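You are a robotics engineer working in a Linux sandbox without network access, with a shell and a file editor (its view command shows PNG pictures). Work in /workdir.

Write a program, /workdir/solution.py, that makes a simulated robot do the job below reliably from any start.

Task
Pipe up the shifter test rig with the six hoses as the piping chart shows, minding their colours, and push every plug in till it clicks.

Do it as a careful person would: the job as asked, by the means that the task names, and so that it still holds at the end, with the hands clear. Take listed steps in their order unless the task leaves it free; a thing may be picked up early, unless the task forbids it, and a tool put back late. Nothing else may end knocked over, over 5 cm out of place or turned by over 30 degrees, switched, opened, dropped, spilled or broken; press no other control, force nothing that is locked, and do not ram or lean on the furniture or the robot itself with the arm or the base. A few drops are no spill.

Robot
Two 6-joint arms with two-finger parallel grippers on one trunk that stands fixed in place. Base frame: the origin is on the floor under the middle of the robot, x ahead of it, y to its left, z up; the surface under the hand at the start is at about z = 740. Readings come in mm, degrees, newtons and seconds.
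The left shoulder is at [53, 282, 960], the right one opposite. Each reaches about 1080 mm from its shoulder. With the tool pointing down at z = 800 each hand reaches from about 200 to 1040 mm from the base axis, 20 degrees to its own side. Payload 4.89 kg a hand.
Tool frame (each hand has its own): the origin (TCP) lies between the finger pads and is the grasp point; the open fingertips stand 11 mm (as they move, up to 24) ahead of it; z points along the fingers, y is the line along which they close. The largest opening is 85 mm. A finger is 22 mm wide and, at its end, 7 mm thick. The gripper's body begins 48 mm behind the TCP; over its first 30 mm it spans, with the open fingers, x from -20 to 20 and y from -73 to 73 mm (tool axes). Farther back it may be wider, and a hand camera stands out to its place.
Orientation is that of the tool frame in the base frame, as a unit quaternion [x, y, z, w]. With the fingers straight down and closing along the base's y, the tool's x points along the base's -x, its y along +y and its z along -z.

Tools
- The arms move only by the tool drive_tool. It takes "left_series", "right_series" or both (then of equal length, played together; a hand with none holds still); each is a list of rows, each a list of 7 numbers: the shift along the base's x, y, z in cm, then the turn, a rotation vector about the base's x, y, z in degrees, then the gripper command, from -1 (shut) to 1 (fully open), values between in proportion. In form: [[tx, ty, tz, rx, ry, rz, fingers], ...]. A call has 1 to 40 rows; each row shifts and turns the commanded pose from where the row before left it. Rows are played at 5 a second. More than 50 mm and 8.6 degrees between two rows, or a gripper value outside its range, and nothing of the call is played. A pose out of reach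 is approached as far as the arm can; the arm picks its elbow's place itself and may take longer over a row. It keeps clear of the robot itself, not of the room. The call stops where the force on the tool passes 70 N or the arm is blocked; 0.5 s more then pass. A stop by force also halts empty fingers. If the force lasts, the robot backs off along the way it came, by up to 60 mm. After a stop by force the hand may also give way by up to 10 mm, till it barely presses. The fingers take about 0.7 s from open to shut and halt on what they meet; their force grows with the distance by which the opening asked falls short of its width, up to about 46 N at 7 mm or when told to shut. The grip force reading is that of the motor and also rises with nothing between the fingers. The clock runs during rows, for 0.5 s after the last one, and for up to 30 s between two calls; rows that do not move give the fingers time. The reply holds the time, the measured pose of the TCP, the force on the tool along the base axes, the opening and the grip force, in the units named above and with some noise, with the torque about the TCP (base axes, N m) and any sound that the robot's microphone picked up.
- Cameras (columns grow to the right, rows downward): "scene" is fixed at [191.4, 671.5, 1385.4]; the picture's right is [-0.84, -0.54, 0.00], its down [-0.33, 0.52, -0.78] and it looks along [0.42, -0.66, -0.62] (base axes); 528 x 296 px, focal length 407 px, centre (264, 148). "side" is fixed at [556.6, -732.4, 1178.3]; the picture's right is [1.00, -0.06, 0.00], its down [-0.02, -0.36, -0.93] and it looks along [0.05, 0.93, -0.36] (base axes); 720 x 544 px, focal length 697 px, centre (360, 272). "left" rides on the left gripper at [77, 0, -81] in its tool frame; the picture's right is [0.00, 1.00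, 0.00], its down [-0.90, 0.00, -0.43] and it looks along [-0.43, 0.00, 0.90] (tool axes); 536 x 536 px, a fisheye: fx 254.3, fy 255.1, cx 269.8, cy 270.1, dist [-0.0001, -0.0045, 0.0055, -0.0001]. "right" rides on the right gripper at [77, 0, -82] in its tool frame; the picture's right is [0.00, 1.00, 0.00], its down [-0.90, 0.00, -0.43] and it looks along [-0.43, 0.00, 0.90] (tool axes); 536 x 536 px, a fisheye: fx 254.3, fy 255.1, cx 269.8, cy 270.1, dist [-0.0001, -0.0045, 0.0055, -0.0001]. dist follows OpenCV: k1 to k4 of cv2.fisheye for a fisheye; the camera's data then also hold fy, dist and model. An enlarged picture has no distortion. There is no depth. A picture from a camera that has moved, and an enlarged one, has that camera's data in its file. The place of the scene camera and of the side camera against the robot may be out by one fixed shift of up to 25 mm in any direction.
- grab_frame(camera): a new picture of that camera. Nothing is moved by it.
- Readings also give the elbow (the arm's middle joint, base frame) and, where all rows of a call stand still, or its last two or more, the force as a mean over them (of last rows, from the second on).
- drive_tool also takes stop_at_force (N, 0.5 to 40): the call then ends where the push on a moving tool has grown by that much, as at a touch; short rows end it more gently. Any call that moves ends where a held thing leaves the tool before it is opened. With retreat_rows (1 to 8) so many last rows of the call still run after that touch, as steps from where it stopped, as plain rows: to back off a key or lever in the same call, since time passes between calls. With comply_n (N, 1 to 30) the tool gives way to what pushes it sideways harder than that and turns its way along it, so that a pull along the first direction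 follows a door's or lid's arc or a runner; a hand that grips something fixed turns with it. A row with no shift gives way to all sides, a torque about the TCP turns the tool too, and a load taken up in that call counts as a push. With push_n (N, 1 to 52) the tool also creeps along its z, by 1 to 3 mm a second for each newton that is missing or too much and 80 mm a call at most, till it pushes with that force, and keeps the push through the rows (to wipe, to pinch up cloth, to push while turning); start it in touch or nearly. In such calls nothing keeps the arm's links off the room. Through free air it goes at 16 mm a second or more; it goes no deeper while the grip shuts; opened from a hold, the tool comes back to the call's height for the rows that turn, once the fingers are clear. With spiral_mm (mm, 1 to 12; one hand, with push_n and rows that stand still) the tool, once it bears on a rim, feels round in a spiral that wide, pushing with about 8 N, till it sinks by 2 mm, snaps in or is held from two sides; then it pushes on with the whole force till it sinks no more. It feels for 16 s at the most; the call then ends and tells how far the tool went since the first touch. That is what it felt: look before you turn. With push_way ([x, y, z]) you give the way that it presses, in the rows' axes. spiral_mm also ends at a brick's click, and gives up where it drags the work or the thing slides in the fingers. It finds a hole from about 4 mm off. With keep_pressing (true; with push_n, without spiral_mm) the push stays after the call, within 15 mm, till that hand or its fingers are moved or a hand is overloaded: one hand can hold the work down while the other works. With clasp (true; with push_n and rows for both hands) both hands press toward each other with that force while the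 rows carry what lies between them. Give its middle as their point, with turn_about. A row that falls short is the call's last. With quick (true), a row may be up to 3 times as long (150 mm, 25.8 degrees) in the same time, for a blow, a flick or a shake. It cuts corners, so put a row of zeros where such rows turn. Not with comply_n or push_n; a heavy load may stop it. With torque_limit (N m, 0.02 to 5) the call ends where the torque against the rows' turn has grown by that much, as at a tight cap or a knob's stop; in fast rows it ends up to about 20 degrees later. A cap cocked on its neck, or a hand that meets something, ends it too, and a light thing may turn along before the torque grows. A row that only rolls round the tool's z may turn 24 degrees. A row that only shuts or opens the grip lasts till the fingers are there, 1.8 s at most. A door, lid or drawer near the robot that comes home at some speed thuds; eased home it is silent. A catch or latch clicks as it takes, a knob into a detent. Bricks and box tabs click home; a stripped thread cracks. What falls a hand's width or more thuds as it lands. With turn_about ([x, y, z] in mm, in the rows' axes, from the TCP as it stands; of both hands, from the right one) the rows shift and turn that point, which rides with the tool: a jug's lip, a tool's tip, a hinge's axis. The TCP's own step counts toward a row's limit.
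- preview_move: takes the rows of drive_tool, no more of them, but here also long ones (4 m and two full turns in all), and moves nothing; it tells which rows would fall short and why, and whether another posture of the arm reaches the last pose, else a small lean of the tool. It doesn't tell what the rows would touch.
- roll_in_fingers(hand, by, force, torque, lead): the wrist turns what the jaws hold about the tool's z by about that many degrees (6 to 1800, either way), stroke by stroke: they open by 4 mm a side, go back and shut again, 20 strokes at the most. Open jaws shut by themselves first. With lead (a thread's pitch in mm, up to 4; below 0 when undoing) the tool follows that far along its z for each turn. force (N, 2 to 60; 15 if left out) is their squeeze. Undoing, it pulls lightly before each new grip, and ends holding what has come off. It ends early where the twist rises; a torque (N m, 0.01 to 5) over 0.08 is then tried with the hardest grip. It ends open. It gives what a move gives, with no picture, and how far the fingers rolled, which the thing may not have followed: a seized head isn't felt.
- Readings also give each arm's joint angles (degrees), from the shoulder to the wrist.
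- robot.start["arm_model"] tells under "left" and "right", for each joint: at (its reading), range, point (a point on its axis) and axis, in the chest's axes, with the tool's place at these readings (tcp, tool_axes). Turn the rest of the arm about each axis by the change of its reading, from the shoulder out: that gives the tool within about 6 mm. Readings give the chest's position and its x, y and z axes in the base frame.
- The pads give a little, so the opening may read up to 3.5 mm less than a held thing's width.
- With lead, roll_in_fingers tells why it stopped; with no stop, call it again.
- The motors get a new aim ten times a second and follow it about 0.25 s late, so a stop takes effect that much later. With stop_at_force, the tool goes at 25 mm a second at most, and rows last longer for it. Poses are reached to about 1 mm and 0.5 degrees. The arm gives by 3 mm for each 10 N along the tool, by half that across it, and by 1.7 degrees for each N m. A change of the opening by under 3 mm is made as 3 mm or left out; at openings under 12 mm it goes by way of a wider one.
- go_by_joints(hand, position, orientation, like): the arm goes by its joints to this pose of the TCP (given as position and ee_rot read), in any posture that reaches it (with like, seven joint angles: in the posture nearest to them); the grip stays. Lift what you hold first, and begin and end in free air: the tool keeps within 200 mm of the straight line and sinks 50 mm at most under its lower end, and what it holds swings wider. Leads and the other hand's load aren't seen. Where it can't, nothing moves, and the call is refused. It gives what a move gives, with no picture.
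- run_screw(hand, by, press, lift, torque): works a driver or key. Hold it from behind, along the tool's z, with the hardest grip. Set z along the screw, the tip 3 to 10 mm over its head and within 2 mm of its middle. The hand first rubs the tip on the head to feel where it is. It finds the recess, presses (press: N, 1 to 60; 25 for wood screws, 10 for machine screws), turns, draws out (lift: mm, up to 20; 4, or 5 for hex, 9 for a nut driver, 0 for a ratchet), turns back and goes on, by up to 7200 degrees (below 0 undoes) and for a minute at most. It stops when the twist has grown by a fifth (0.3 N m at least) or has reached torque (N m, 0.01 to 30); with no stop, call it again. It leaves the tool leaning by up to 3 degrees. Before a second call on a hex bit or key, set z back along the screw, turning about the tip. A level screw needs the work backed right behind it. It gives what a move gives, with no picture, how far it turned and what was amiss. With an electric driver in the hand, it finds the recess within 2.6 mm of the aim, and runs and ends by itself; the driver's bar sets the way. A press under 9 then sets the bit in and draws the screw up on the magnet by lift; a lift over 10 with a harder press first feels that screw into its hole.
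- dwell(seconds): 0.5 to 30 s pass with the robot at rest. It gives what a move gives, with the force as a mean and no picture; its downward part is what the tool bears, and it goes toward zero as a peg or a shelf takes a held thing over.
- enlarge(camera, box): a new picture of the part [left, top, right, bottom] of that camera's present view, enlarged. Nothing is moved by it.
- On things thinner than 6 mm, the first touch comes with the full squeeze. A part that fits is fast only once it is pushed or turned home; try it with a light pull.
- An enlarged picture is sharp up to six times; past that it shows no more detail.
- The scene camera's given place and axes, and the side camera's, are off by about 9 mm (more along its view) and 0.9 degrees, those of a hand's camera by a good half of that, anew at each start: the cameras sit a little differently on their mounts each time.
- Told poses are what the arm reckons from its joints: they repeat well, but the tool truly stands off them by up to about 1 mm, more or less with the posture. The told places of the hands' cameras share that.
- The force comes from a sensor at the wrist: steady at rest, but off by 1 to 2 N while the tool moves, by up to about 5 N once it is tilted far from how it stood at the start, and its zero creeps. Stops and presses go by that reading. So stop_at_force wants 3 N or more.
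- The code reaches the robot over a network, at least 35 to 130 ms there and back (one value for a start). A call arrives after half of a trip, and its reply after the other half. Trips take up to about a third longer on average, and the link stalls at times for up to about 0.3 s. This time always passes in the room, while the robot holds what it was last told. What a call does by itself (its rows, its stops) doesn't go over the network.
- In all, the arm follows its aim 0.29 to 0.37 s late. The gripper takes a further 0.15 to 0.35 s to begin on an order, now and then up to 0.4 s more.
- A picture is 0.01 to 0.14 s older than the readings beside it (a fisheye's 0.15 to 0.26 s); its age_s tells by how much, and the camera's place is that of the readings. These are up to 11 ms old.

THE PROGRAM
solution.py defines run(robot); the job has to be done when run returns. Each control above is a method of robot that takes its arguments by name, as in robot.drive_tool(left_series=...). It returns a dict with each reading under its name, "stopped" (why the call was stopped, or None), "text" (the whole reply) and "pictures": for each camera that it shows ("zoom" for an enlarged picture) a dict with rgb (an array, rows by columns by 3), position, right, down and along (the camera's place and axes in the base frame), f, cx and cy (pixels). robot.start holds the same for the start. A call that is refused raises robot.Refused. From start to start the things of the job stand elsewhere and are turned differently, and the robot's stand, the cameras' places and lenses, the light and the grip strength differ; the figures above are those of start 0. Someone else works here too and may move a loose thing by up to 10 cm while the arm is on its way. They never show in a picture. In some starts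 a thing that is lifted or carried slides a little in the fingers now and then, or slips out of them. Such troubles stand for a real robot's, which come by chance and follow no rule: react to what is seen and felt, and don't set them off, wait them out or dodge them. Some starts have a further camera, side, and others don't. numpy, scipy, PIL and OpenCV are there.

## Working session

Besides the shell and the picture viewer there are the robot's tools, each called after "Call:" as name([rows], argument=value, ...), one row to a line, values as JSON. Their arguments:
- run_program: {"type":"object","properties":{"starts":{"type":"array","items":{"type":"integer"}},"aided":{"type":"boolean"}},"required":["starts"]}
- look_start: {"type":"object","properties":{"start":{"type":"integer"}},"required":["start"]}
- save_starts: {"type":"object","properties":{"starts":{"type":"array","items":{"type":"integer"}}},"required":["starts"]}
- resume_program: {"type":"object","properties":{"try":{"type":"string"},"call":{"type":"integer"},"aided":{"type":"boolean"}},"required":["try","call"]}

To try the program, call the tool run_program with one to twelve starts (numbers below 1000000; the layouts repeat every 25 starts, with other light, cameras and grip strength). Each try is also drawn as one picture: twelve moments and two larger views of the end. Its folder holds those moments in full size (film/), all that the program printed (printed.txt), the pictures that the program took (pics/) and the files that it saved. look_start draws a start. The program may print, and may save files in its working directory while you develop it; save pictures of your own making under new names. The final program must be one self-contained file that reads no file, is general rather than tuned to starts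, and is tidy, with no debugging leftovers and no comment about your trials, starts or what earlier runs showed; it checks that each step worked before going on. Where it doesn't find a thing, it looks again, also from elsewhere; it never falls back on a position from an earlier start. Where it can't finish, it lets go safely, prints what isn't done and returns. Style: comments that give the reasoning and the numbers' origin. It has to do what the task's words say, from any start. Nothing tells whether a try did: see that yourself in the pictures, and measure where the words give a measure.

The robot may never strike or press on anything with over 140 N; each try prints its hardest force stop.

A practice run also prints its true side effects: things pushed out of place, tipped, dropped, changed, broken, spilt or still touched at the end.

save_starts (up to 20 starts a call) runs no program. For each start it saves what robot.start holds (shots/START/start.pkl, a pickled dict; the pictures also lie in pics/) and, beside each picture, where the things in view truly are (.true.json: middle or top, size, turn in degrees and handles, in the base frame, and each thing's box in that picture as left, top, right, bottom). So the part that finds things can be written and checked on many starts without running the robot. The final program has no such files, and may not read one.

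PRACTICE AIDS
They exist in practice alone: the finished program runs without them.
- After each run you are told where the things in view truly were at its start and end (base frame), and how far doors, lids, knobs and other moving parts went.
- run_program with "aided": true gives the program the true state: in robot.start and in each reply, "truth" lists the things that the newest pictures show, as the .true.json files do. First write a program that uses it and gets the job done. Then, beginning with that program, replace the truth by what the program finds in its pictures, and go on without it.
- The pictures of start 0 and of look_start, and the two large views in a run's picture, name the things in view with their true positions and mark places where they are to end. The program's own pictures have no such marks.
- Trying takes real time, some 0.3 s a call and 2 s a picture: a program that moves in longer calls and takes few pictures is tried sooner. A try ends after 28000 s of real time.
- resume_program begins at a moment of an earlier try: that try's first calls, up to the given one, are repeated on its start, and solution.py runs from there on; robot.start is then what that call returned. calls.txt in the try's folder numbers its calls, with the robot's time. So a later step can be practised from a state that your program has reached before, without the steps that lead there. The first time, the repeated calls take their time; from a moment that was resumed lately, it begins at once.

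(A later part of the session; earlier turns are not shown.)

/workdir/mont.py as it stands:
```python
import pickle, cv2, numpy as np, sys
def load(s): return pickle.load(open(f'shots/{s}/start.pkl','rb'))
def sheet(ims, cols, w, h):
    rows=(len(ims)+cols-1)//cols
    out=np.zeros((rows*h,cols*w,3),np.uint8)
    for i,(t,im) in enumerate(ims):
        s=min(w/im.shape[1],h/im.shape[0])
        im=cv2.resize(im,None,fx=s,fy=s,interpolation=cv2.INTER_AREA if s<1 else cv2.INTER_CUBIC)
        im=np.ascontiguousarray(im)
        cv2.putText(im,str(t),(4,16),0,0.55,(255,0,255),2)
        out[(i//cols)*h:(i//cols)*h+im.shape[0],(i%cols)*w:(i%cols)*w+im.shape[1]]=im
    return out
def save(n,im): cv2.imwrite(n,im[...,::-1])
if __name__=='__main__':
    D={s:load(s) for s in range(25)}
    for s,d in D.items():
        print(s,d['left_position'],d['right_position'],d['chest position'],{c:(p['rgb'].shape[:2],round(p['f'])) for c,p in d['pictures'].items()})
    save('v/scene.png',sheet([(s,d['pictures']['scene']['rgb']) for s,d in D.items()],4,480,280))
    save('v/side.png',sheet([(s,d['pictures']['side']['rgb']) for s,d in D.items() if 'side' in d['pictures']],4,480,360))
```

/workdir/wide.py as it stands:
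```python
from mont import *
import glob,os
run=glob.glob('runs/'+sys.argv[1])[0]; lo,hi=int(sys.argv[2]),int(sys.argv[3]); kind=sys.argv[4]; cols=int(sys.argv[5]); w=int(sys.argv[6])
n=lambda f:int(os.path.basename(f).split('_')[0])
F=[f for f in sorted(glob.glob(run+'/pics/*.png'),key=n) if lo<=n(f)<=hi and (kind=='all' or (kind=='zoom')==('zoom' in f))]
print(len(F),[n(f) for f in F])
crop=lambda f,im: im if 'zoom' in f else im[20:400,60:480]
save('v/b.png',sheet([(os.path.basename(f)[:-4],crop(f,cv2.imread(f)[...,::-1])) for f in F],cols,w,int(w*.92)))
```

View /workdir/v/a.png

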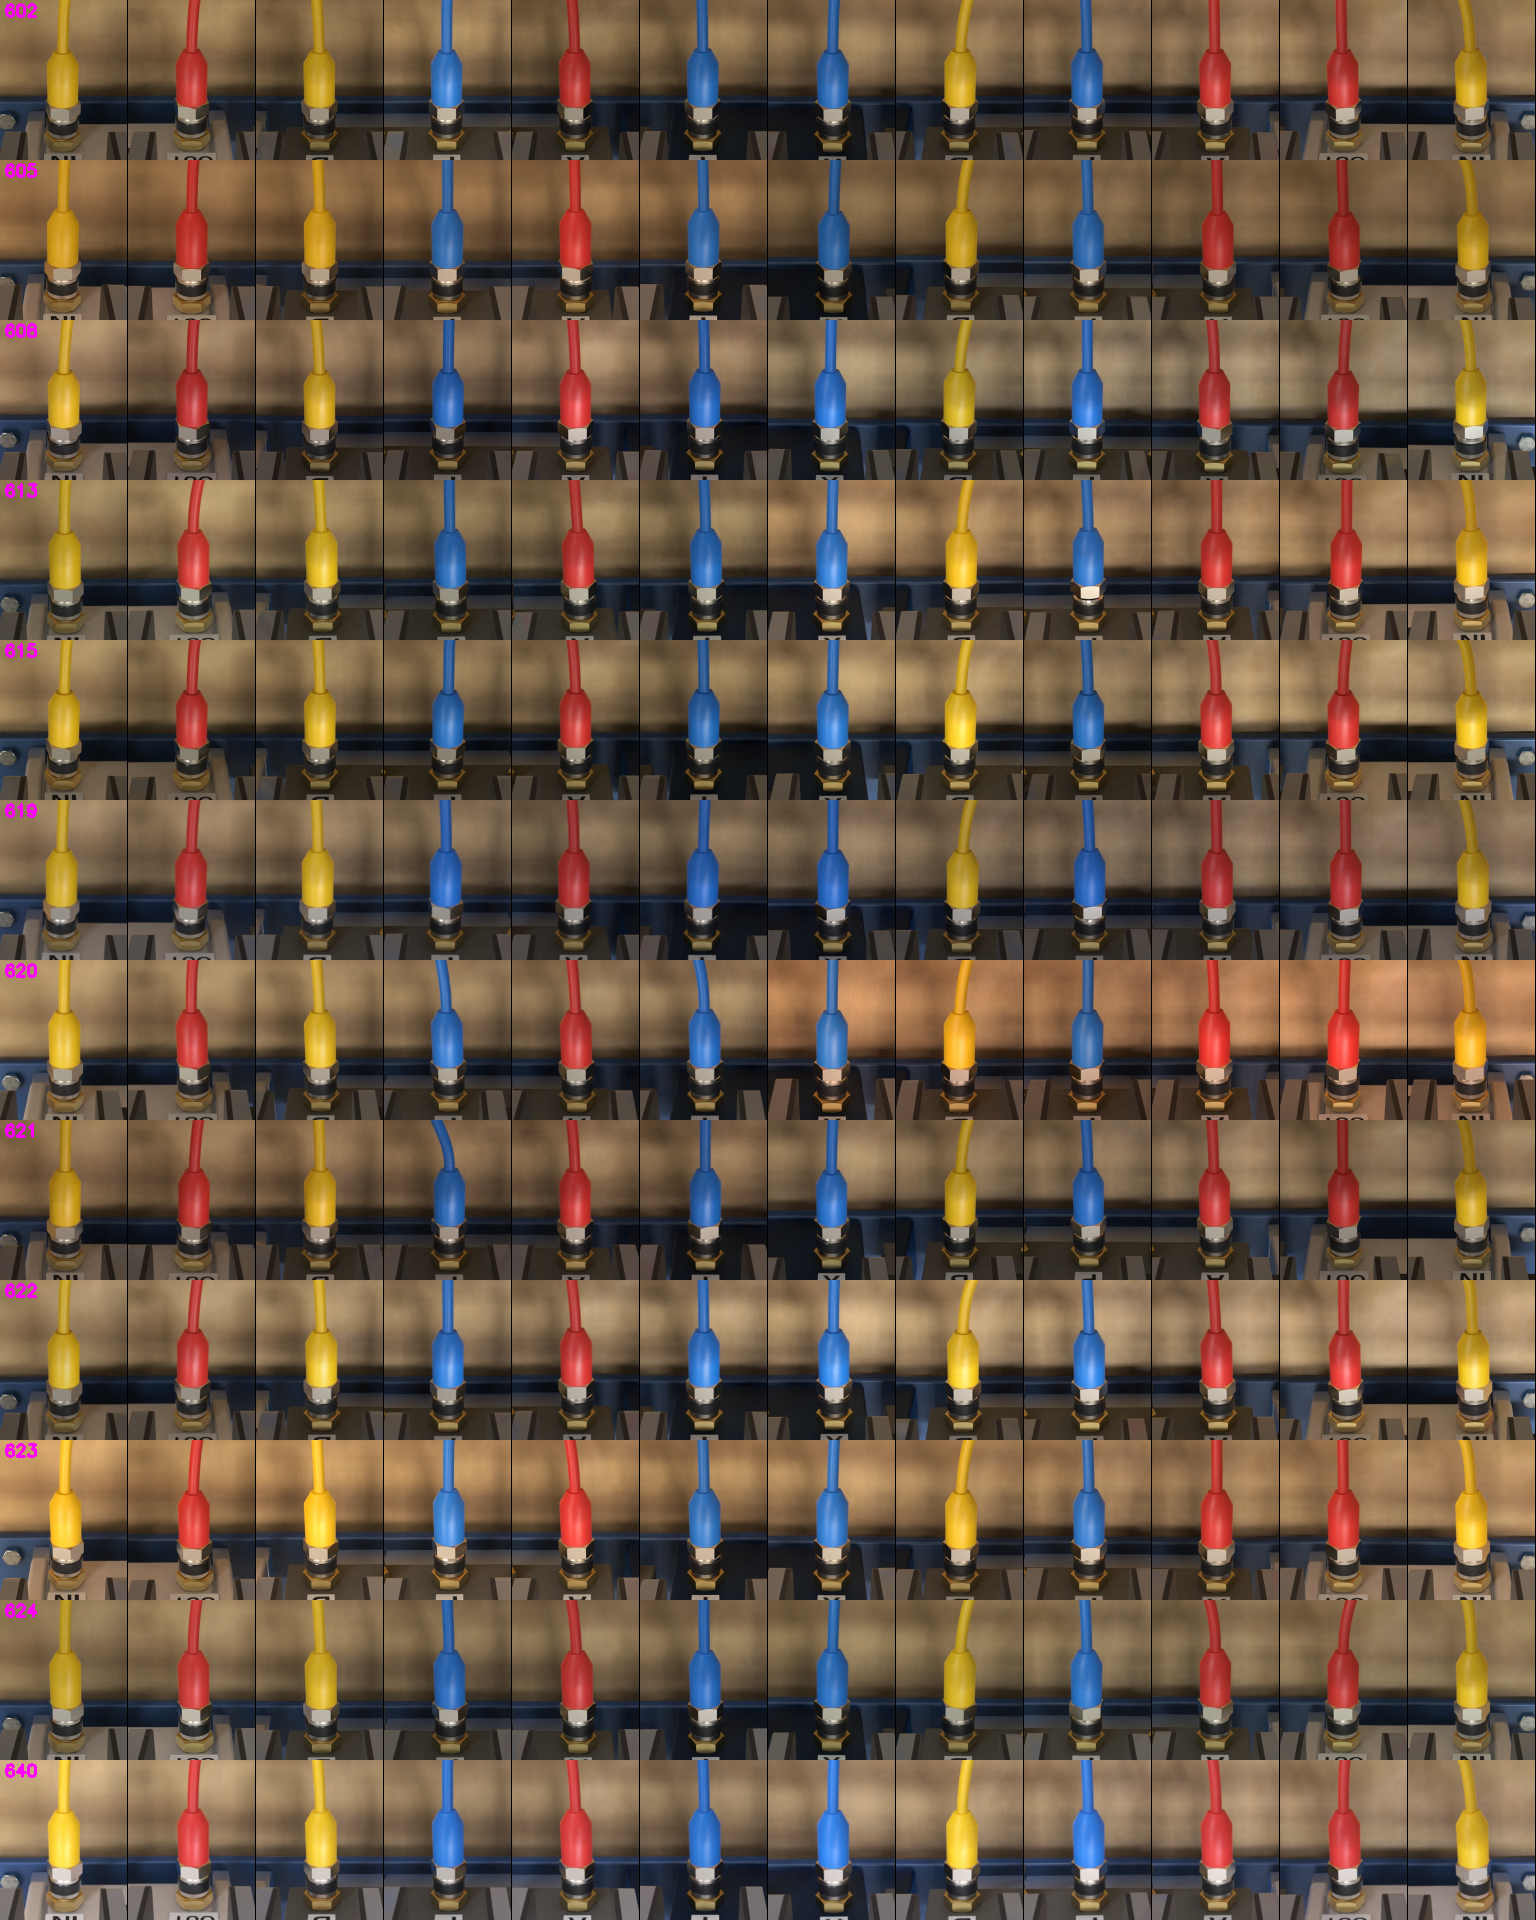

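```bash
cd /workdir && for r in runs/037_*; do echo "== $r $(wc -l < $r/calls.txt)"; cat $r/printed.txt; done; head -30 runs/037_start620/calls.txt; grep -il "thud" runs/037_*/* 2>/dev/null
```

```text
== runs/037_start602 506
All twelve plugs are home.
== runs/037_start605 489
All twelve plugs are home.
== runs/037_start608 527
All twelve plugs are home.
== runs/037_start613 476
All twelve plugs are home.
== runs/037_start615 491
All twelve plugs are home.
== runs/037_start619 528
All twelve plugs are home.
== runs/037_start620 554
All twelve plugs are home.
== runs/037_start621 476
All twelve plugs are home.
== runs/037_start622 497
All twelve plugs are home.
== runs/037_start623 477
All twelve plugs are home.
== runs/037_start624 484
All twelve plugs are home.
== runs/037_start640 505
All twelve plugs are home.
1 1.9 s drive_tool
2 3.9 s drive_tool
3 5.8 s drive_tool
4 8.9 s drive_tool
5 9.8 s drive_tool
6 11.2 s drive_tool
7 14.2 s drive_tool
8 15.1 s drive_tool
9 16.8 s drive_tool
10 19.7 s drive_tool
11 19.8 s enlarge
12 22.2 s drive_tool
13 22.3 s enlarge
14 25.5 s drive_tool
15 25.6 s enlarge
16 28.1 s drive_tool
17 28.1 s enlarge
18 30.2 s drive_tool
19 30.3 s enlarge
20 31.5 s drive_tool
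21 35.0 s drive_tool
22 36.9 s drive_tool
23 38.7 s drive_tool
24 41.8 s drive_tool
25 42.6 s drive_tool
26 44.1 s drive_tool
27 47.1 s drive_tool
28 48.0 s drive_tool
29 49.2 s drive_tool
30 52.1 s drive_tool
```

```bash
cd /workdir && python3 wide.py 037_start620 0 2000 wide 9 210
```

```text
55 [0, 0, 0, 0, 53, 57, 59, 64, 76, 80, 84, 89, 99, 103, 105, 110, 121, 125, 128, 133, 143, 145, 150, 160, 163, 168, 178, 180, 182, 187, 197, 199, 203, 213, 215, 219, 229, 257, 259, 263, 266, 268, 278, 281, 284, 312, 339, 367, 393, 422, 448, 475, 501, 528, 555]
```

View /workdir/v/b.png

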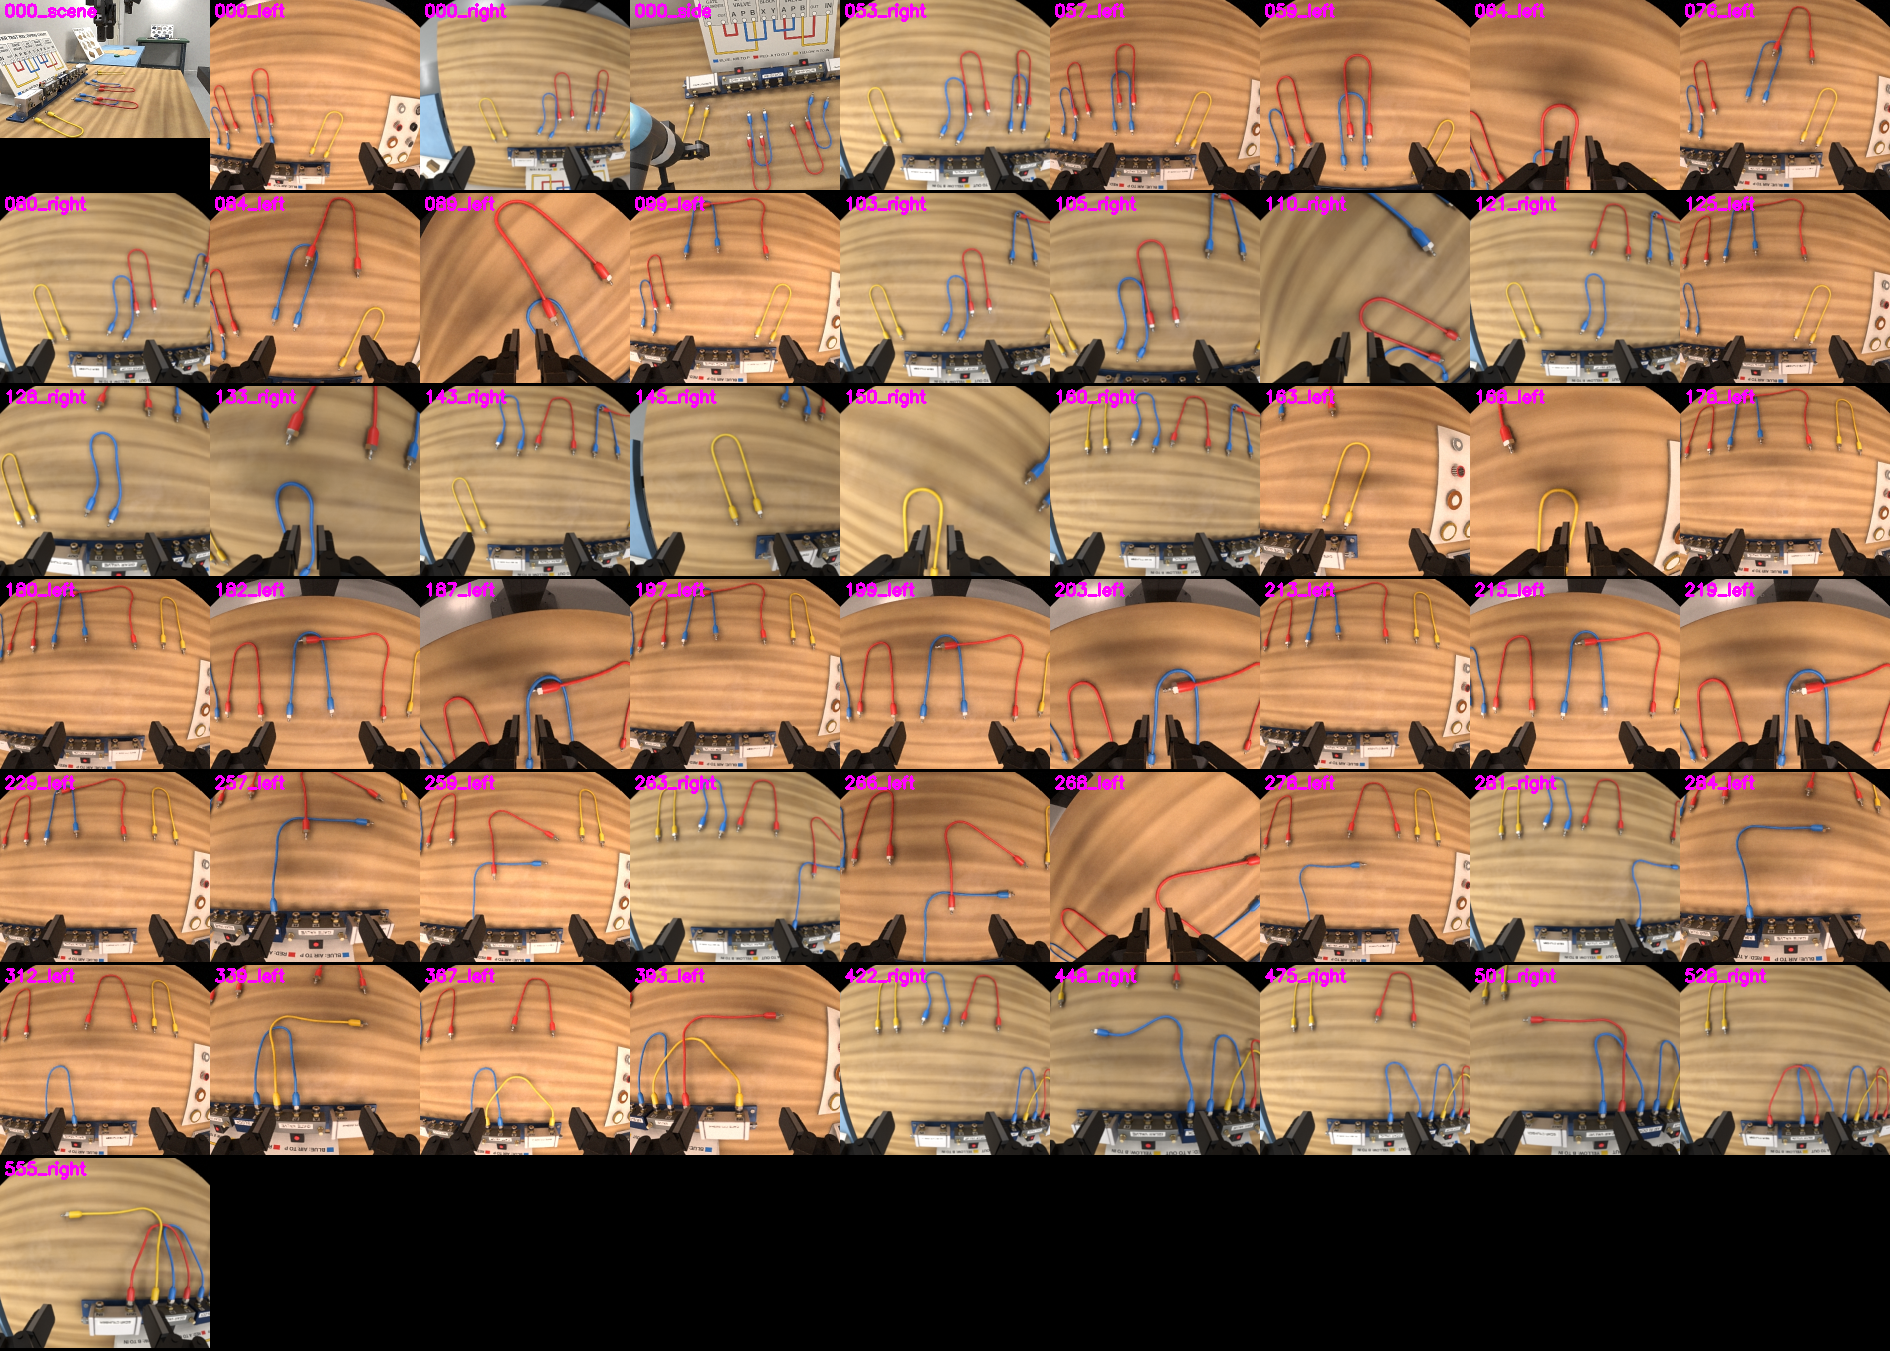

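```bash
cd /workdir && sed -n 1,700p solution.py
```

```text
"""Pipe up the shifter test rig: six hoses, twelve push-in plugs.

Each hand feels for the table and measures the ports with its own camera. The loose hoses are then laid side by side,
away from the ports, and connected one plug at a time: look, grasp, feel into the bore, push until it clicks, and
look at the seat. At the end all twelve ports are looked at again.

Lengths are in mm, angles in degrees and forces in N, in the robot's base frame unless said otherwise.
"""
import gc

import cv2
import numpy as np
from scipy import ndimage
from scipy.optimize import least_squares
from scipy.spatial.transform import Rotation

UP = np.array([0.0, 0.0, 1.0])
TABLE_GUESS = 740.0            # from the robot's description; each hand then feels for the true height
WOOD_BRIGHTNESS = 200.0        # of 255: a well exposed table, which the thresholds for dark pixels refer to

# The rig, measured in enlarged pictures. A port is named by its offset from the rig's middle (to the left is +).
PORTS = {"gate cylinder IN": 256, "gate cylinder OUT": 196, "gate valve A": 146, "gate valve P": 106,
         "gate valve B": 66, "air block X": 21, "air block Y": -21, "gear valve A": -66, "gear valve P": -106,
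         "gear valve B": -146, "gear cylinder OUT": -196, "gear cylinder IN": -256}
# The piping chart as (colour, inner port, outer port). Working outward leaves each hose free table to lie on.
CHART = [("blue", "air block X", "gate valve P"), ("yellow", "gate valve B", "gate cylinder IN"),
         ("red", "gate valve A", "gate cylinder OUT"), ("blue", "air block Y", "gear valve P"),
         ("red", "gear valve A", "gear cylinder OUT"), ("yellow", "gear valve B", "gear cylinder IN")]
PORT_HEIGHT = 44.0             # of the bores' axes over the table
BORE_RADIUS = 3.5
PLATE_FRONT = 11.0             # the base plate begins this far behind the ports' faces

# A plug, measured likewise, from the end where the hose enters: a coloured taper and barrel, a hex nut, a nipple.
TAPER, BARREL_END, NUT_END, NIPPLE_BALL, PLUG_LENGTH = 6.0, 25.5, 33.0, 42.5, 45.0
REAR_RADIUS, BARREL_RADIUS = 3.8, 7.25
SEAT_DEPTH = PLUG_LENGTH - NUT_END     # the whole nipple goes into the port
PLUG_REST, PLUG_TILT = 7.0, 1.0        # height and rise of the axis of a plug that lies on the table
HOSE_RADIUS, HOSE_LENGTH = 2.25, 306.0

# The gripper, from the robot's description.
PAD_WIDTH, FINGER_THICKNESS, FINGER_REACH, FULL_GAP = 22.0, 7.0, 24.0, 85.0
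TOOL_DOWN = Rotation.from_matrix([[-1, 0, 0], [0, 1, 0], [0, 0, -1]])


def unit(v):
    return v / np.linalg.norm(v, axis=-1, keepdims=True)


def heading(yaw, rise=0.0):
    """The unit vector that points yaw degrees left of straight ahead and rise degrees upward."""
    yaw, rise = np.radians(yaw), np.radians(rise)
    return np.array([np.cos(yaw) * np.cos(rise), np.sin(yaw) * np.cos(rise), np.sin(rise)])


def yaw_of(direction):
    return np.degrees(np.arctan2(direction[1], direction[0]))


def wrap(angle):
    return (angle + 180.0) % 360.0 - 180.0


def tool_turn(yaw=0.0, lean=0.0):
    """Fingers down and closing across the heading yaw; lean swings their tips forward along that heading."""
    return Rotation.from_euler("ZY", [yaw, -lean], degrees=True) * TOOL_DOWN


def ramp(x, low, high):
    """0 at low, 1 at high, linear between."""
    return np.clip((x - low) / (high - low), 0.0, 1.0)


class View:
    """A picture with its camera. mount is the camera's error: a turn (radians) and a shift, in its own axes."""

    def __init__(self, picture, mount=None):
        self.picture = picture
        self.rgb = picture["rgb"]
        self.axes = np.array([picture["right"], picture["down"], picture["along"]], float)
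        self.position = np.array(picture["position"], float)
        if mount is not None:
            self.position = self.position + mount[3:] @ self.axes
            self.axes = Rotation.from_rotvec(mount[:3]).as_matrix().T @ self.axes
        self.focal = np.array([picture["f"], picture.get("fy", picture["f"])], float)
        self.centre = np.array([picture["cx"], picture["cy"]], float)
        self.fisheye = picture.get("model") == "fisheye"

    def _stretch(self, angle):
        return np.polyval(np.r_[self.picture["dist"][::-1], 1.0], angle * angle)

    def project(self, points):
        local = (np.asarray(points, float) - self.position) @ self.axes.T
        if self.fisheye:
            radius = np.hypot(local[..., 0], local[..., 1]) + 1e-9
            angle = np.arctan2(radius, local[..., 2])
            scale = angle * self._stretch(angle) / radius
        else:
            scale = 1.0 / np.maximum(local[..., 2], 1e-3)
        return local[..., :2] * scale[..., None] * self.focal + self.centre

    def rays(self, pixels):
        flat = (np.asarray(pixels, float) - self.centre) / self.focal
        depth = np.ones(flat.shape[:-1])
        if self.fisheye:
            radius = np.linalg.norm(flat, axis=-1) + 1e-9
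            angle = radius / self._stretch(radius / self._stretch(radius))
            flat, depth = flat * (np.sin(angle) / radius)[..., None], np.cos(angle)
        return unit(np.concatenate([flat, depth[..., None]], axis=-1)) @ self.axes

    def on_plane(self, pixels, point, normal=UP):
        rays = self.rays(pixels)
        return self.position + rays * (((point - self.position) @ normal) / (rays @ normal))[..., None]

    def shows(self, points, margin=0.0):
        pixels = self.project(points)
        inside = np.all((pixels >= margin) & (pixels <= np.array(self.rgb.shape[1::-1]) - 1 - margin), axis=-1)
        if self.fisheye:       # its corners are black beyond about 290 px
            inside &= np.linalg.norm(pixels - self.centre, axis=-1) < 280 - margin
        return inside

    def sample(self, image, points):
        """The values of an image of this view at points in the room, 0 outside it."""
        return sample(image, self.project(points))


def sample(image, pixels):
    """Bilinear samples of an image at an array of (column, row) positions of any shape, 0 outside it."""
    flat = np.asarray(pixels, np.float32).reshape(-1, 2)
    count = len(flat)
    flat = np.concatenate([flat, np.zeros((-count % 1024, 2), np.float32)]).reshape(-1, 1024, 2)
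    values = cv2.remap(image, flat, None, cv2.INTER_LINEAR, borderMode=cv2.BORDER_CONSTANT)
    return values.reshape(-1, *image.shape[2:])[:count].reshape(*np.shape(pixels)[:-1], *image.shape[2:])


def grid(origin, first, second, a, b):
    """Points origin + a * first + b * second; a runs along the columns, b along the rows."""
    return origin + np.asarray(a)[None, :, None] * first + np.asarray(b)[:, None, None] * second


def log_colours(rgb):
    """Brightness, red against green and blue against green, as logarithms: light and colour cast only add to them."""
    red, green, blue = np.moveaxis(np.log(cv2.GaussianBlur(rgb.astype(np.float32), (0, 0), 0.7) + 6.0), -1, 0)
    return np.stack([(red + green) / 2, red - green, blue - green], axis=-1)


def table_colour(colours):
    """The log colour of the wood: the commonest one among the pixels that are neither black nor grey or blue."""
    pixels = colours[::3, ::3].reshape(-1, 3)
    pixels = pixels[(pixels[:, 0] > np.log(50)) & (pixels[:, 2] - pixels[:, 1] < -0.12)]
    if len(pixels) < 50:
        return np.array([np.log(170), 0.22, -0.42], np.float32)
    middle = np.median(pixels, axis=0)
    for _ in range(3):
        near = np.linalg.norm(pixels[:, 1:] - middle[1:], axis=1)
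        middle = np.median(pixels[near <= max(0.15, np.percentile(near, 10))], axis=0)
    return middle


class Hand:
    """One arm with its gripper and camera. It keeps the commanded pose, since rows are steps from that."""

    def __init__(self, robot, side):
        self.robot, self.side = robot, side
        self.sign = 1 if side == "left" else -1
        self.mount = np.zeros(6)
        self.table = TABLE_GUESS
        # Cameras differ in brightness by a factor of two and more, so pictures are scaled to show the wood alike.
        first = robot.start["pictures"][side]["rgb"]
        self.gain = np.float32(WOOD_BRIGHTNESS / np.exp(table_colour(log_colours(first))[0]))
        self.wood = table_colour(log_colours(first * self.gain))
        self.rig = None
        self.opening = FULL_GAP
        self.misses = []           # where it has lately failed to take hold
        self._read(robot.start)
        self.aim, self.aim_turn = self.position, self.turn
        self._note_camera(robot.start["pictures"][side])

    def _read(self, reply):
        self.position = np.array(reply[self.side + "_position"], float)
        self.turn = Rotation.from_quat(reply[self.side + "_ee_rot"])
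        self.force = np.array(reply.get(self.side + "_mean force", reply[self.side + "_contact_force"]), float)
        self.gap = reply[self.side + "_finger_gap"]
        self.stopped = reply["stopped"]
        self.heard = str(reply.get("heard", ""))

    def _note_camera(self, picture):
        """Keep the fisheye's data and its told place in the tool's frame, to foresee what it will show."""
        view = View(picture)
        self.lens = picture
        self.camera_offset = self.turn.inv().apply(view.position - self.position)
        self.camera_axes = self.turn.inv().apply(view.axes)

    def view_from(self, position, turn):
        right, down, along = turn.apply(self.camera_axes)
        place = position + turn.apply(self.camera_offset)
        return View(dict(self.lens, position=place, right=right, down=down, along=along), self.mount)

    def drive(self, rows, **options):
        """Play rows of (shift in mm, turn in degrees) at the present opening, in calls of the 40 rows allowed."""
        fingers = 2.0 * self.opening / FULL_GAP - 1.0
        for first in range(0, len(rows), 40):
            part = rows[first:first + 40]
            series = [[*map(float, np.divide(shift, 10.0)), *map(float, turn), float(fingers)] for shift, turn in part]
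            self._read(self.robot.drive_tool(**{self.side + "_series": series}, **options))
            if self.stopped:
                self.aim, self.aim_turn = self.position, self.turn
                return
            for shift, turn in part:
                self.aim = self.aim + shift
                self.aim_turn = Rotation.from_rotvec(turn, degrees=True) * self.aim_turn

    def follow(self, poses, step=40.0, rest=2, **options):
        """Go along straight lines through (position, turn) poses; rest rows let the lagging arm come to a stand.

        A row stays under the limits of 50 mm and 8.6 degrees.
        """
        rows, position, turn = [], self.aim, self.aim_turn
        for next_position, next_turn in poses:
            next_turn = turn if next_turn is None else next_turn
            shift, swing = np.asarray(next_position, float) - position, (next_turn * turn.inv()).as_rotvec(degrees=True)
            count = int(np.ceil(max(np.linalg.norm(shift) / step, np.linalg.norm(swing) / 8.0, 1e-3)))
            rows += [(shift / count, swing / count)] * count
            position, turn = position + shift, next_turn
        self.drive(rows + [(np.zeros(3), np.zeros(3))] * rest, **options)

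    def go(self, position, turn=None, **options):
        self.follow([(position, turn)], **options)

    def shift(self, offset, **options):
        self.go(self.aim + offset, **options)

    def wait(self, rows, **options):
        self.drive([(np.zeros(3), np.zeros(3))] * rows, **options)

    def place(self, position, turn, via=()):
        """Go to a pose in free air, and take out what is left over from lag or from an earlier stop."""
        self.follow([*via, (position, turn)], rest=4)
        for _ in range(2):
            if self.stopped or (np.linalg.norm(self.position - position) < 0.4 and (self.turn * turn.inv()).magnitude() < 0.005):
                break
            self.aim, self.aim_turn = self.position, self.turn
            self.go(position, turn, rest=3)

    def set_opening(self, opening):
        self.opening = opening
        self.wait(2)

    def holds(self, width):
        """Whether the shut fingers have something that wide between them. The pads give by up to 3.5 mm."""
        return -3.5 < self.gap - width < 1.6

    def _view(self, picture):
        return View(dict(picture, rgb=picture["rgb"] * self.gain), self.mount)

    def look(self):
        return self._view(self.robot.grab_frame(camera=self.side)["pictures"][self.side])

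    def look_at(self, points, margin=8.0):
        """An enlarged picture that just holds these points; boxes under 90 px (six times) would show no more."""
        pixels = self.view_from(self.position, self.turn).project(np.reshape(points, (-1, 3)))
        low, high = pixels.min(axis=0), pixels.max(axis=0)
        size = self.lens["rgb"].shape[0]
        half = np.clip((high - low).max() / 2 + margin, 45.0, 190.0)
        middle = np.clip((low + high) / 2, half, size - half)
        box = [int(round(v)) for v in (*(middle - half), *(middle + half))]
        return self._view(self.robot.enlarge(camera=self.side, box=box)["pictures"]["zoom"])


class Rig:
    """The rig's place: the middle of the row of port faces, and the heading along which plugs go in."""

    def __init__(self, middle, yaw):
        self.middle, self.yaw = np.array(middle, float), yaw
        self.inward, self.left = heading(yaw), heading(yaw + 90)

    def port(self, offset):
        return self.middle + offset * self.left

    def spot(self, distance, offset, height=0.0):
        """The point that far in front of the ports' faces, to the left and over the table."""
        return self.port(offset) - distance * self.inward + (height - PORT_HEIGHT) * UP

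    def local(self, points):
        """(distance in front of the ports' faces, offset to the left) of points in the room."""
        relative = np.asarray(points) - self.middle
        return -relative @ self.inward, relative @ self.left

    def seated_plug(self, offset, colour):
        return Plug(colour, self.port(offset) - NUT_END * self.inward, self.yaw)

    def clears(self, position, turn, opening, seated):
        """Whether the gripper in this pose keeps off the rig and the plugs that are in its ports."""
        # (height over the fingertips, half width beyond the gap, half thickness), measured in side views
        outline = [(0, 7, 11), (20, 12, 11), (37, 16, 11), (45, 30, 20), (60, 40, 20), (88, 62, 20)]
        points = [(x * thickness, y * (opening / 2 + width), FINGER_REACH - height)
                  for height, width, thickness in outline for x in (-1, 0, 1) for y in np.linspace(-1, 1, 9)]
        points += [(x, y, FINGER_REACH - 82) for x in (55, 100) for y in (-28, 0, 28)]        # the camera's underside
        points = position + turn.apply(points)
        distance, offset = self.local(points)
        height = points[:, 2] - self.middle[2] + PORT_HEIGHT
        # With a few mm to spare: the rig is 600 mm long, its ports and their plugs reach 52 mm up and its blocks 90 mm.
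< truncated lines 302-468 >
...3] - BARREL_END / 2 * heading(*values[3:]), *values[3:])

    def moved(self, old_pose, new_pose):
        """Where it is after the hand that holds it went from one (position, turn) to another."""
        swing = new_pose[1] * old_pose[1].inv()
        axis = swing.apply(self.axis)
        rear = new_pose[0] + swing.apply(self.rear - old_pose[0])
        return Plug(self.colour, rear, yaw_of(axis), np.degrees(np.arcsin(axis[2])))

    def outline(self, view):
        """Points along the coloured part's outline, in the plug's own frame, and the outward normals in the picture."""
        turns = np.linspace(0, 2 * np.pi, 36, endpoint=False)
        rings = np.concatenate([np.column_stack([np.full(36, along), radius * np.cos(turns), radius * np.sin(turns)])
                                for along, radius in ((0, REAR_RADIUS), (TAPER, BARREL_RADIUS), (BARREL_END, BARREL_RADIUS))])
        pixels = view.project(self.rear + rings @ self.frame)
        hull = cv2.convexHull(pixels.astype(np.float32), returnPoints=False).ravel()
        points, normals = [], []
        for a, b in zip(hull, np.roll(hull, -1)):
            count = max(1, int(np.linalg.norm(rings[b] - rings[a]) / 1.2))
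            normal = unit((pixels[b] - pixels[a])[::-1] * [1, -1])
            normal = normal * np.sign(normal @ (pixels[a] - pixels.mean(axis=0)))
            points += [rings[a] + (rings[b] - rings[a]) * (k + 0.5) / count for k in range(count)]
            normals += [normal] * count
        points, normals = np.array(points), np.array(normals)
        free = (points[:, 0] > 0.5) | (abs(points[:, 1]) > HOSE_RADIUS + 0.7)       # the hose hides the rest
        return points[free], normals[free]


def fit_plug(plug, sights, spread, first_reach=6.0, keep_range=False):
    """Fit a plug's coloured outline to the colour edges in [(view, hose colour maps)].

    spread is how far (x, y, z, yaw, rise) may be expected to differ from the plug given; keep_range holds its
    distance from the camera. Returns the fitted plug and the share of its outline that lies on an edge in the worst view.
    """
    ray = unit(plug.middle - sights[0][0].position) * (20.0 if keep_range else 0.0)
    own = COLOURS.index(plug.colour)
    prior = values = plug.values()
    for reach in (first_reach, first_reach, 3.0, 2.0, 1.2, 1.0):
        steps, width = np.arange(-reach - 1, reach + 1.01, 0.125), 8
        now, matches = plug.with_values(values), []
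        for view, maps in sights:
            points, normals = now.outline(view)
            scale = np.linalg.norm(view.project(now.middle + view.axes[0]) - view.project(now.middle))
            pixels = view.project(now.rear + points @ now.frame)
            profiles = sample(maps, pixels[:, None] + normals[:, None] * steps[:, None] * scale)
            mine, other = profiles[..., own], np.delete(profiles, own, axis=-1).max(axis=-1)
            sums = np.cumsum(mine, axis=1)
            drop = (2 * sums[:, width:-width] - sums[:, :-2 * width] - sums[:, 2 * width:]) / width
            where = steps[width:-width] + 0.0625
            best = (drop * (1 - 0.3 * (where / reach) ** 2)).argmax(axis=1)
            rows = np.arange(len(best))
            # An edge against another hose may be that hose's edge, so it is left out.
            hidden = other[rows, best + width + 5] > 0.5
            good = (drop[rows, best] > 0.4) & ~hidden
            edges = pixels + normals * where[best, None] * scale
            matches.append((view, points[good], normals[good] / scale, edges[good], max((~hidden).sum(), len(best) / 2)))

        def misses(trial):
            moved = plug.with_values(trial)
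            return [((view.project(moved.rear + points @ moved.frame) - edges) * normals).sum(axis=1)
                    for view, points, normals, edges, _ in matches]

        def cost(trial):       # neighbouring edge points err together, so each counts for little
            edge = np.concatenate(misses(trial)) / (0.15 * reach + 0.1)
            return np.r_[edge / np.sqrt(1 + abs(edge)), (trial - prior) / spread, (trial - prior)[:3] @ ray]

        values = least_squares(cost, values, max_nfev=8).x
    share = min((abs(miss) < 0.6).sum() / match[4] for miss, match in zip(misses(values), matches))
    return plug.with_values(values), share


def pitch_by_glint(plug, view):
    """By how much a plug's nose is higher than given, which its coloured outline hardly shows from behind.

    The ball that ends the nipple always has a glint. A raised nipple shows more of them; the ball's is the last.
    """
    pitches = np.arange(-15.0, 35.0, 0.5)
    balls = plug.middle + (NIPPLE_BALL - BARREL_END / 2) * np.array([heading(plug.yaw, plug.rise + p) for p in pitches])
    strip = view.sample(view.rgb, balls[:, None] + np.arange(-4.0, 4.1, 0.25)[:, None] * plug.side).min(axis=-1)
    spots = (cv2.GaussianBlur(strip, (0, 0), 2.0) - cv2.GaussianBlur(strip, (0, 0), 8.0))[:, 8:-8].max(axis=1)
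    glints = (spots == ndimage.maximum_filter1d(spots, 9)) & (spots > max(0.7 * spots.max(), 60.0))       # brass stays under 60
    return pitches[glints].max() if glints.any() else 0.0


def plug_templates():
    """For headings 10 degrees apart, at 1 mm a pixel: the areas inside a plug, on its hose, on its nut and beside it."""
    x, y = np.meshgrid(np.arange(-26.0, 27), np.arange(-26.0, 27))
    for yaw in range(-180, 180, 10):
        c, s = heading(yaw)[:2]
        along, across = x * c + y * s + BARREL_END / 2, abs(y * c - x * s)
        radius = np.interp(along, [0, TAPER], [REAR_RADIUS, BARREL_RADIUS])
        areas = [(along > 1) & (along < BARREL_END - 1.5) & (across < radius - 1.2),
                 (along > -11) & (along < -2) & (across < 1.6),
                 (along > BARREL_END + 2) & (along < NUT_END + 2) & (across < 5),
                 (along > -7) & (along < BARREL_END) & (abs(across - np.where(along < -1, 3.5, radius) - 3) < 1.3)]
        yield yaw, [(area / area.sum()).astype(np.float32) for area in areas]


PLUG_TEMPLATES = list(plug_templates())


class Hose:
    """A hose as a map shows it: the plug it was followed from, the plug at its other end (or None) and its course.

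    seat is the offset of the port that holds the first plug, or None for a loose hose.
    """

    def __init__(self, table_map, first, second, path, seat=None):
        self.map, self.first, self.second, self.path, self.seat = table_map, first, second, path, seat
        self.colour = first.colour
        self.plugs = [plug for plug in (first, second) if plug]
        self.bend = path[min(len(path) - 1, int(HOSE_LENGTH / 2 / TRACE_STEP))] if second is None else path[len(path) // 2]
        self.yaw = yaw_of(np.mean([plug.middle for plug in self.plugs], axis=0) - self.bend)
        self.points = np.concatenate([path] + [plug.point(np.arange(0.0, PLUG_LENGTH + 1, 5.0)) for plug in self.plugs])
        distances, offsets = table_map.hand.rig.local(self.points)
        self.nearest, self.farthest, self.offset = distances.min(), distances.max(), offsets.mean()

    def shares_plug(self, other, tolerance):
        """Whether other, from this map or another one, is the same hose."""
        return other.colour == self.colour and any(np.linalg.norm(a.middle - b.middle) < tolerance
                                                   for a in self.plugs for b in other.plugs)

    def passes(self, point):
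        return np.linalg.norm(self.path - point, axis=1).min() < BARREL_RADIUS

    def overlaps(self):
        """Whether a hose of another colour crosses or touches it. Hoses of one colour never lie side by side."""
        return any(np.linalg.norm(self.points[:, None] - other.points, axis=-1).min() < 7.0
                   for other in self.map.hoses if other.colour != self.colour)

    def is_neat(self):
        """Whether it lies as an open U with both plugs toward the rig. Any other shape may get a twist when carried."""
        rig = self.map.hand.rig
        if self.second is None or self.overlaps() or any(abs(wrap(plug.yaw - rig.yaw)) > 48 for plug in self.plugs):
            return False
        return 0 < (self.end_on(1).middle - self.end_on(-1).middle) @ rig.left < 150

    def end_on(self, sign):
        """The plug on the left (+1) or right (-1) leg of the U, told by the way it bends, so also where its legs cross."""
        steps = np.diff(self.path, axis=0)
        bends_left = np.cross(steps[:-1], steps[1:])[:, 2].sum() > 0
        return self.first if bends_left == (sign > 0) else self.second


class TableMap:
    """One picture laid onto the level at which plugs lie, at 1 mm a pixel, with x along the columns."""

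    def __init__(self, view, hand, low, high):
        gc.collect()           # a map takes 20 MB, and old ones linger since they and their hoses refer to each other
        self.view, self.hand, self.level = view, hand, hand.table + PLUG_REST
        self.origin = np.array([low[0], low[1], self.level])
        self.points = grid(self.origin, heading(0), heading(90), np.arange(high[0] - low[0]), np.arange(high[1] - low[1]))
        strengths = view.sample(hose_strengths(view.rgb, hand.wood), self.points)
        distance, offset = hand.rig.local(self.points)
        strengths[distance < -PLATE_FRONT - 20] = 0                                  # the chart has all three colours,
        strengths[(distance < 3 - PLATE_FRONT) & (abs(offset) < 310), 2] = 0         # the plate is blue,
        strengths[offset > 480] = 0                                                  # and the tray holds red and brass parts
        strengths = cv2.morphologyEx(strengths, cv2.MORPH_TOPHAT, np.ones((41, 41), np.uint8))     # nothing that wide is hose
        self.colours = hose_colours(strengths, from_afar=True)
        # Blur leaves a thin hose as little as a quarter of its colour; against its own crest it still stands out.
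        soft = cv2.GaussianBlur(strengths, (0, 0), 1.2)
        self.crests = ramp(soft, 0.08, 0.2) * soft / np.maximum(cv2.dilate(soft, np.ones((7, 7), np.uint8)), 0.01)
        peak = view.sample(view.rgb, self.points).max(axis=-1)
        self.glints = ramp(peak / (cv2.blur(peak, (41, 41)) + 1), 1.05, 1.1)         # brighter than the wood around
        self.hoses = []

    def read_hoses(self, seated):
        """Find the hoses that are loose or in one port only; seated gives the colour in each port that is done."""
        rig, found = self.hand.rig, []
        for colour in COLOURS:
            fixed = {offset: rig.seated_plug(offset, colour) for offset in seated if seated[offset] == colour}
            loose = [plug for plug in self.find_plugs(colour)
                     if all(np.linalg.norm(self.pixel(plug.middle) - self.pixel(f.middle)) > 22 for f in fixed.values())]
            starts = [(plug, offset) for offset, plug in fixed.items() if MATE[offset] not in seated and self.holds(plug.rear)]
            paired, single = [], []
            for plug, seat in starts + [(plug, None) for plug in loose]:
                if plug not in paired:
                    other, path = self.trace(plug, [p for p in loose if p is not plug and p not in paired])
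                    (found if other else single).append(Hose(self, plug, other, path, seat))
                    paired += [plug, other] if other else []
            # Where the legs of a hose cross, they may look like one more plug.
            found += [hose for hose in single if hose.first not in paired and (hose.seat is not None or not any(
                whole.colour == colour and whole.passes(hose.first.middle) for whole in found))]
        self.hoses = found
        return found

    def holds(self, point):
        return bool(np.all((self.pixel(point) > 0) & (self.pixel(point) < self.colours.shape[1::-1])))

    def crowding(self, centre, yaw, opening, colour, radius, plug=None):
        """How much (0 to 1) of the ground under the fingers is covered by other things than what they are to take.

        That is a piece of hose or a plug, of this colour and radius, at centre.
        """
        across = np.arange(-opening / 2 - FINGER_THICKNESS - 1, opening / 2 + FINGER_THICKNESS + 1.1)
        ground = grid(centre, heading(yaw), heading(yaw + 90), np.arange(-PAD_WIDTH / 2 - 1, PAD_WIDTH / 2 + 1.1), across)
        colours = ramp(sample(self.crests, self.pixel(ground)), 0.6, 0.9)
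        colours[abs(across) < radius + 3, :, COLOURS.index(colour)] = 0
        covered = colours.max(axis=-1)
        # A plug stops a finger that only grazes it, and at its height the finger is 3 mm thicker than at the tip.
        for other in (p for hose in self.hoses for p in hose.plugs if p is not plug):
            for along, size in ((7, 7.5), (13, 7.5), (19, 7.5), (25, 8.5), (30, 8.5), (37, 3.5), (42, 3.5)):
                covered[np.linalg.norm(ground - other.point(along), axis=-1) < size + 3] = 5.0
        return float(covered.mean())

    def pixel(self, points):
        """Where points of any height appear in the map."""
        rays = np.asarray(points, float) - self.view.position
        level = self.view.position + rays * ((self.level - self.view.position[2]) / rays[..., 2:])
        return (level - self.origin)[..., :2]

    def find_plugs(self, colour):
        """Thick patches of a colour with a hose at one end and none at the other, the clearest first."""
        own, crest = (np.ascontiguousarray(m[..., COLOURS.index(colour)]) for m in (self.colours, self.crests))
        bridged = cv2.morphologyEx(own, cv2.MORPH_CLOSE, cv2.getStructuringElement(cv2.MORPH_ELLIPSE, (9, 9)))
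        own = np.maximum(own, bridged * self.glints)                                 # a glint may split a barrel lengthwise
        covered = np.maximum(own, 0.75 * self.colours.max(axis=-1))                  # another hose may lie across it
        thick = cv2.blur(covered, (9, 9)) * (cv2.blur(own, (11, 11)) > 0.4)
        labels, _ = ndimage.label(ndimage.binary_dilation(thick > 0.78, iterations=4))
        found = []
        for box in ndimage.find_objects(labels):
            box = tuple(slice(max(s.start - 26, 0), s.stop + 26) for s in box)
            scores = []
            for _, (inside, hose, nut, beside) in PLUG_TEMPLATES:
                fill = cv2.filter2D(covered[box], -1, inside, borderType=cv2.BORDER_CONSTANT)
                rest = cv2.filter2D(own[box], -1, 0.3 * inside - 0.5 * nut - 0.4 * beside, borderType=cv2.BORDER_CONSTANT)
                tail = cv2.filter2D(crest[box], -1, hose, borderType=cv2.BORDER_CONSTANT)
                scores.append(np.where(fill > 0.8, 0.4 * fill + rest + 0.3 * tail, 0.0))
            best, which = np.max(scores, axis=0), np.argmax(scores, axis=0)
            for row, column in zip(*np.nonzero((best == ndimage.maximum_filter(best, 13)) & (best > 0.55))):
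                found.append((best[row, column], self.points[box][row, column], PLUG_TEMPLATES[which[row, column]][0]))
        plugs = []
        for _, middle, yaw in sorted(found, key=lambda f: -f[0]):
```

```bash
cd /workdir && python3 wide.py 037_start619 0 2000 wide 9 210 && cp v/b.png v/b619.png && python3 wide.py 037_start608 0 2000 wide 9 210 && cp v/b.png v/b608.png; for r in runs/037_*; do echo "$r zoom $(ls $r/pics/*zoom.png | wc -l) wide $(ls $r/pics/*.png | grep -v zoom | wc -l) time $(tail -1 $r/calls.txt)"; done
```

```text
49 [0, 0, 0, 0, 53, 57, 60, 65, 77, 79, 84, 95, 99, 101, 106, 117, 121, 124, 129, 139, 142, 146, 150, 161, 164, 168, 178, 181, 185, 212, 241, 267, 295, 322, 349, 351, 356, 366, 368, 372, 382, 408, 433, 435, 439, 449, 476, 502, 529]
47 [0, 0, 0, 0, 53, 57, 61, 66, 78, 82, 84, 89, 100, 104, 106, 111, 122, 126, 130, 141, 145, 148, 158, 161, 164, 168, 178, 181, 185, 213, 241, 266, 294, 319, 347, 375, 401, 403, 407, 417, 419, 424, 433, 461, 488, 515, 529]
runs/037_start602 zoom 70 wide 43 time 506 1040.6 s drive_tool
runs/037_start605 zoom 70 wide 40 time 489 1022.3 s drive_tool
runs/037_start608 zoom 72 wide 47 time 527 1165.9 s drive_tool
runs/037_start613 zoom 70 wide 39 time 476 971.8 s drive_tool
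runs/037_start615 zoom 70 wide 40 time 491 1010.9 s drive_tool
runs/037_start619 zoom 70 wide 49 time 528 1142.6 s drive_tool
runs/037_start620 zoom 70 wide 55 time 554 1134.9 s drive_tool
runs/037_start621 zoom 70 wide 39 time 476 1032.0 s drive_tool
runs/037_start622 zoom 70 wide 41 time 497 1030.2 s drive_tool
runs/037_start623 zoom 70 wide 38 time 477 965.6 s drive_tool
runs/037_start624 zoom 70 wide 40 time 484 1008.0 s drive_tool
runs/037_start640 zoom 70 wide 42 time 505 1053.3 s drive_tool
```

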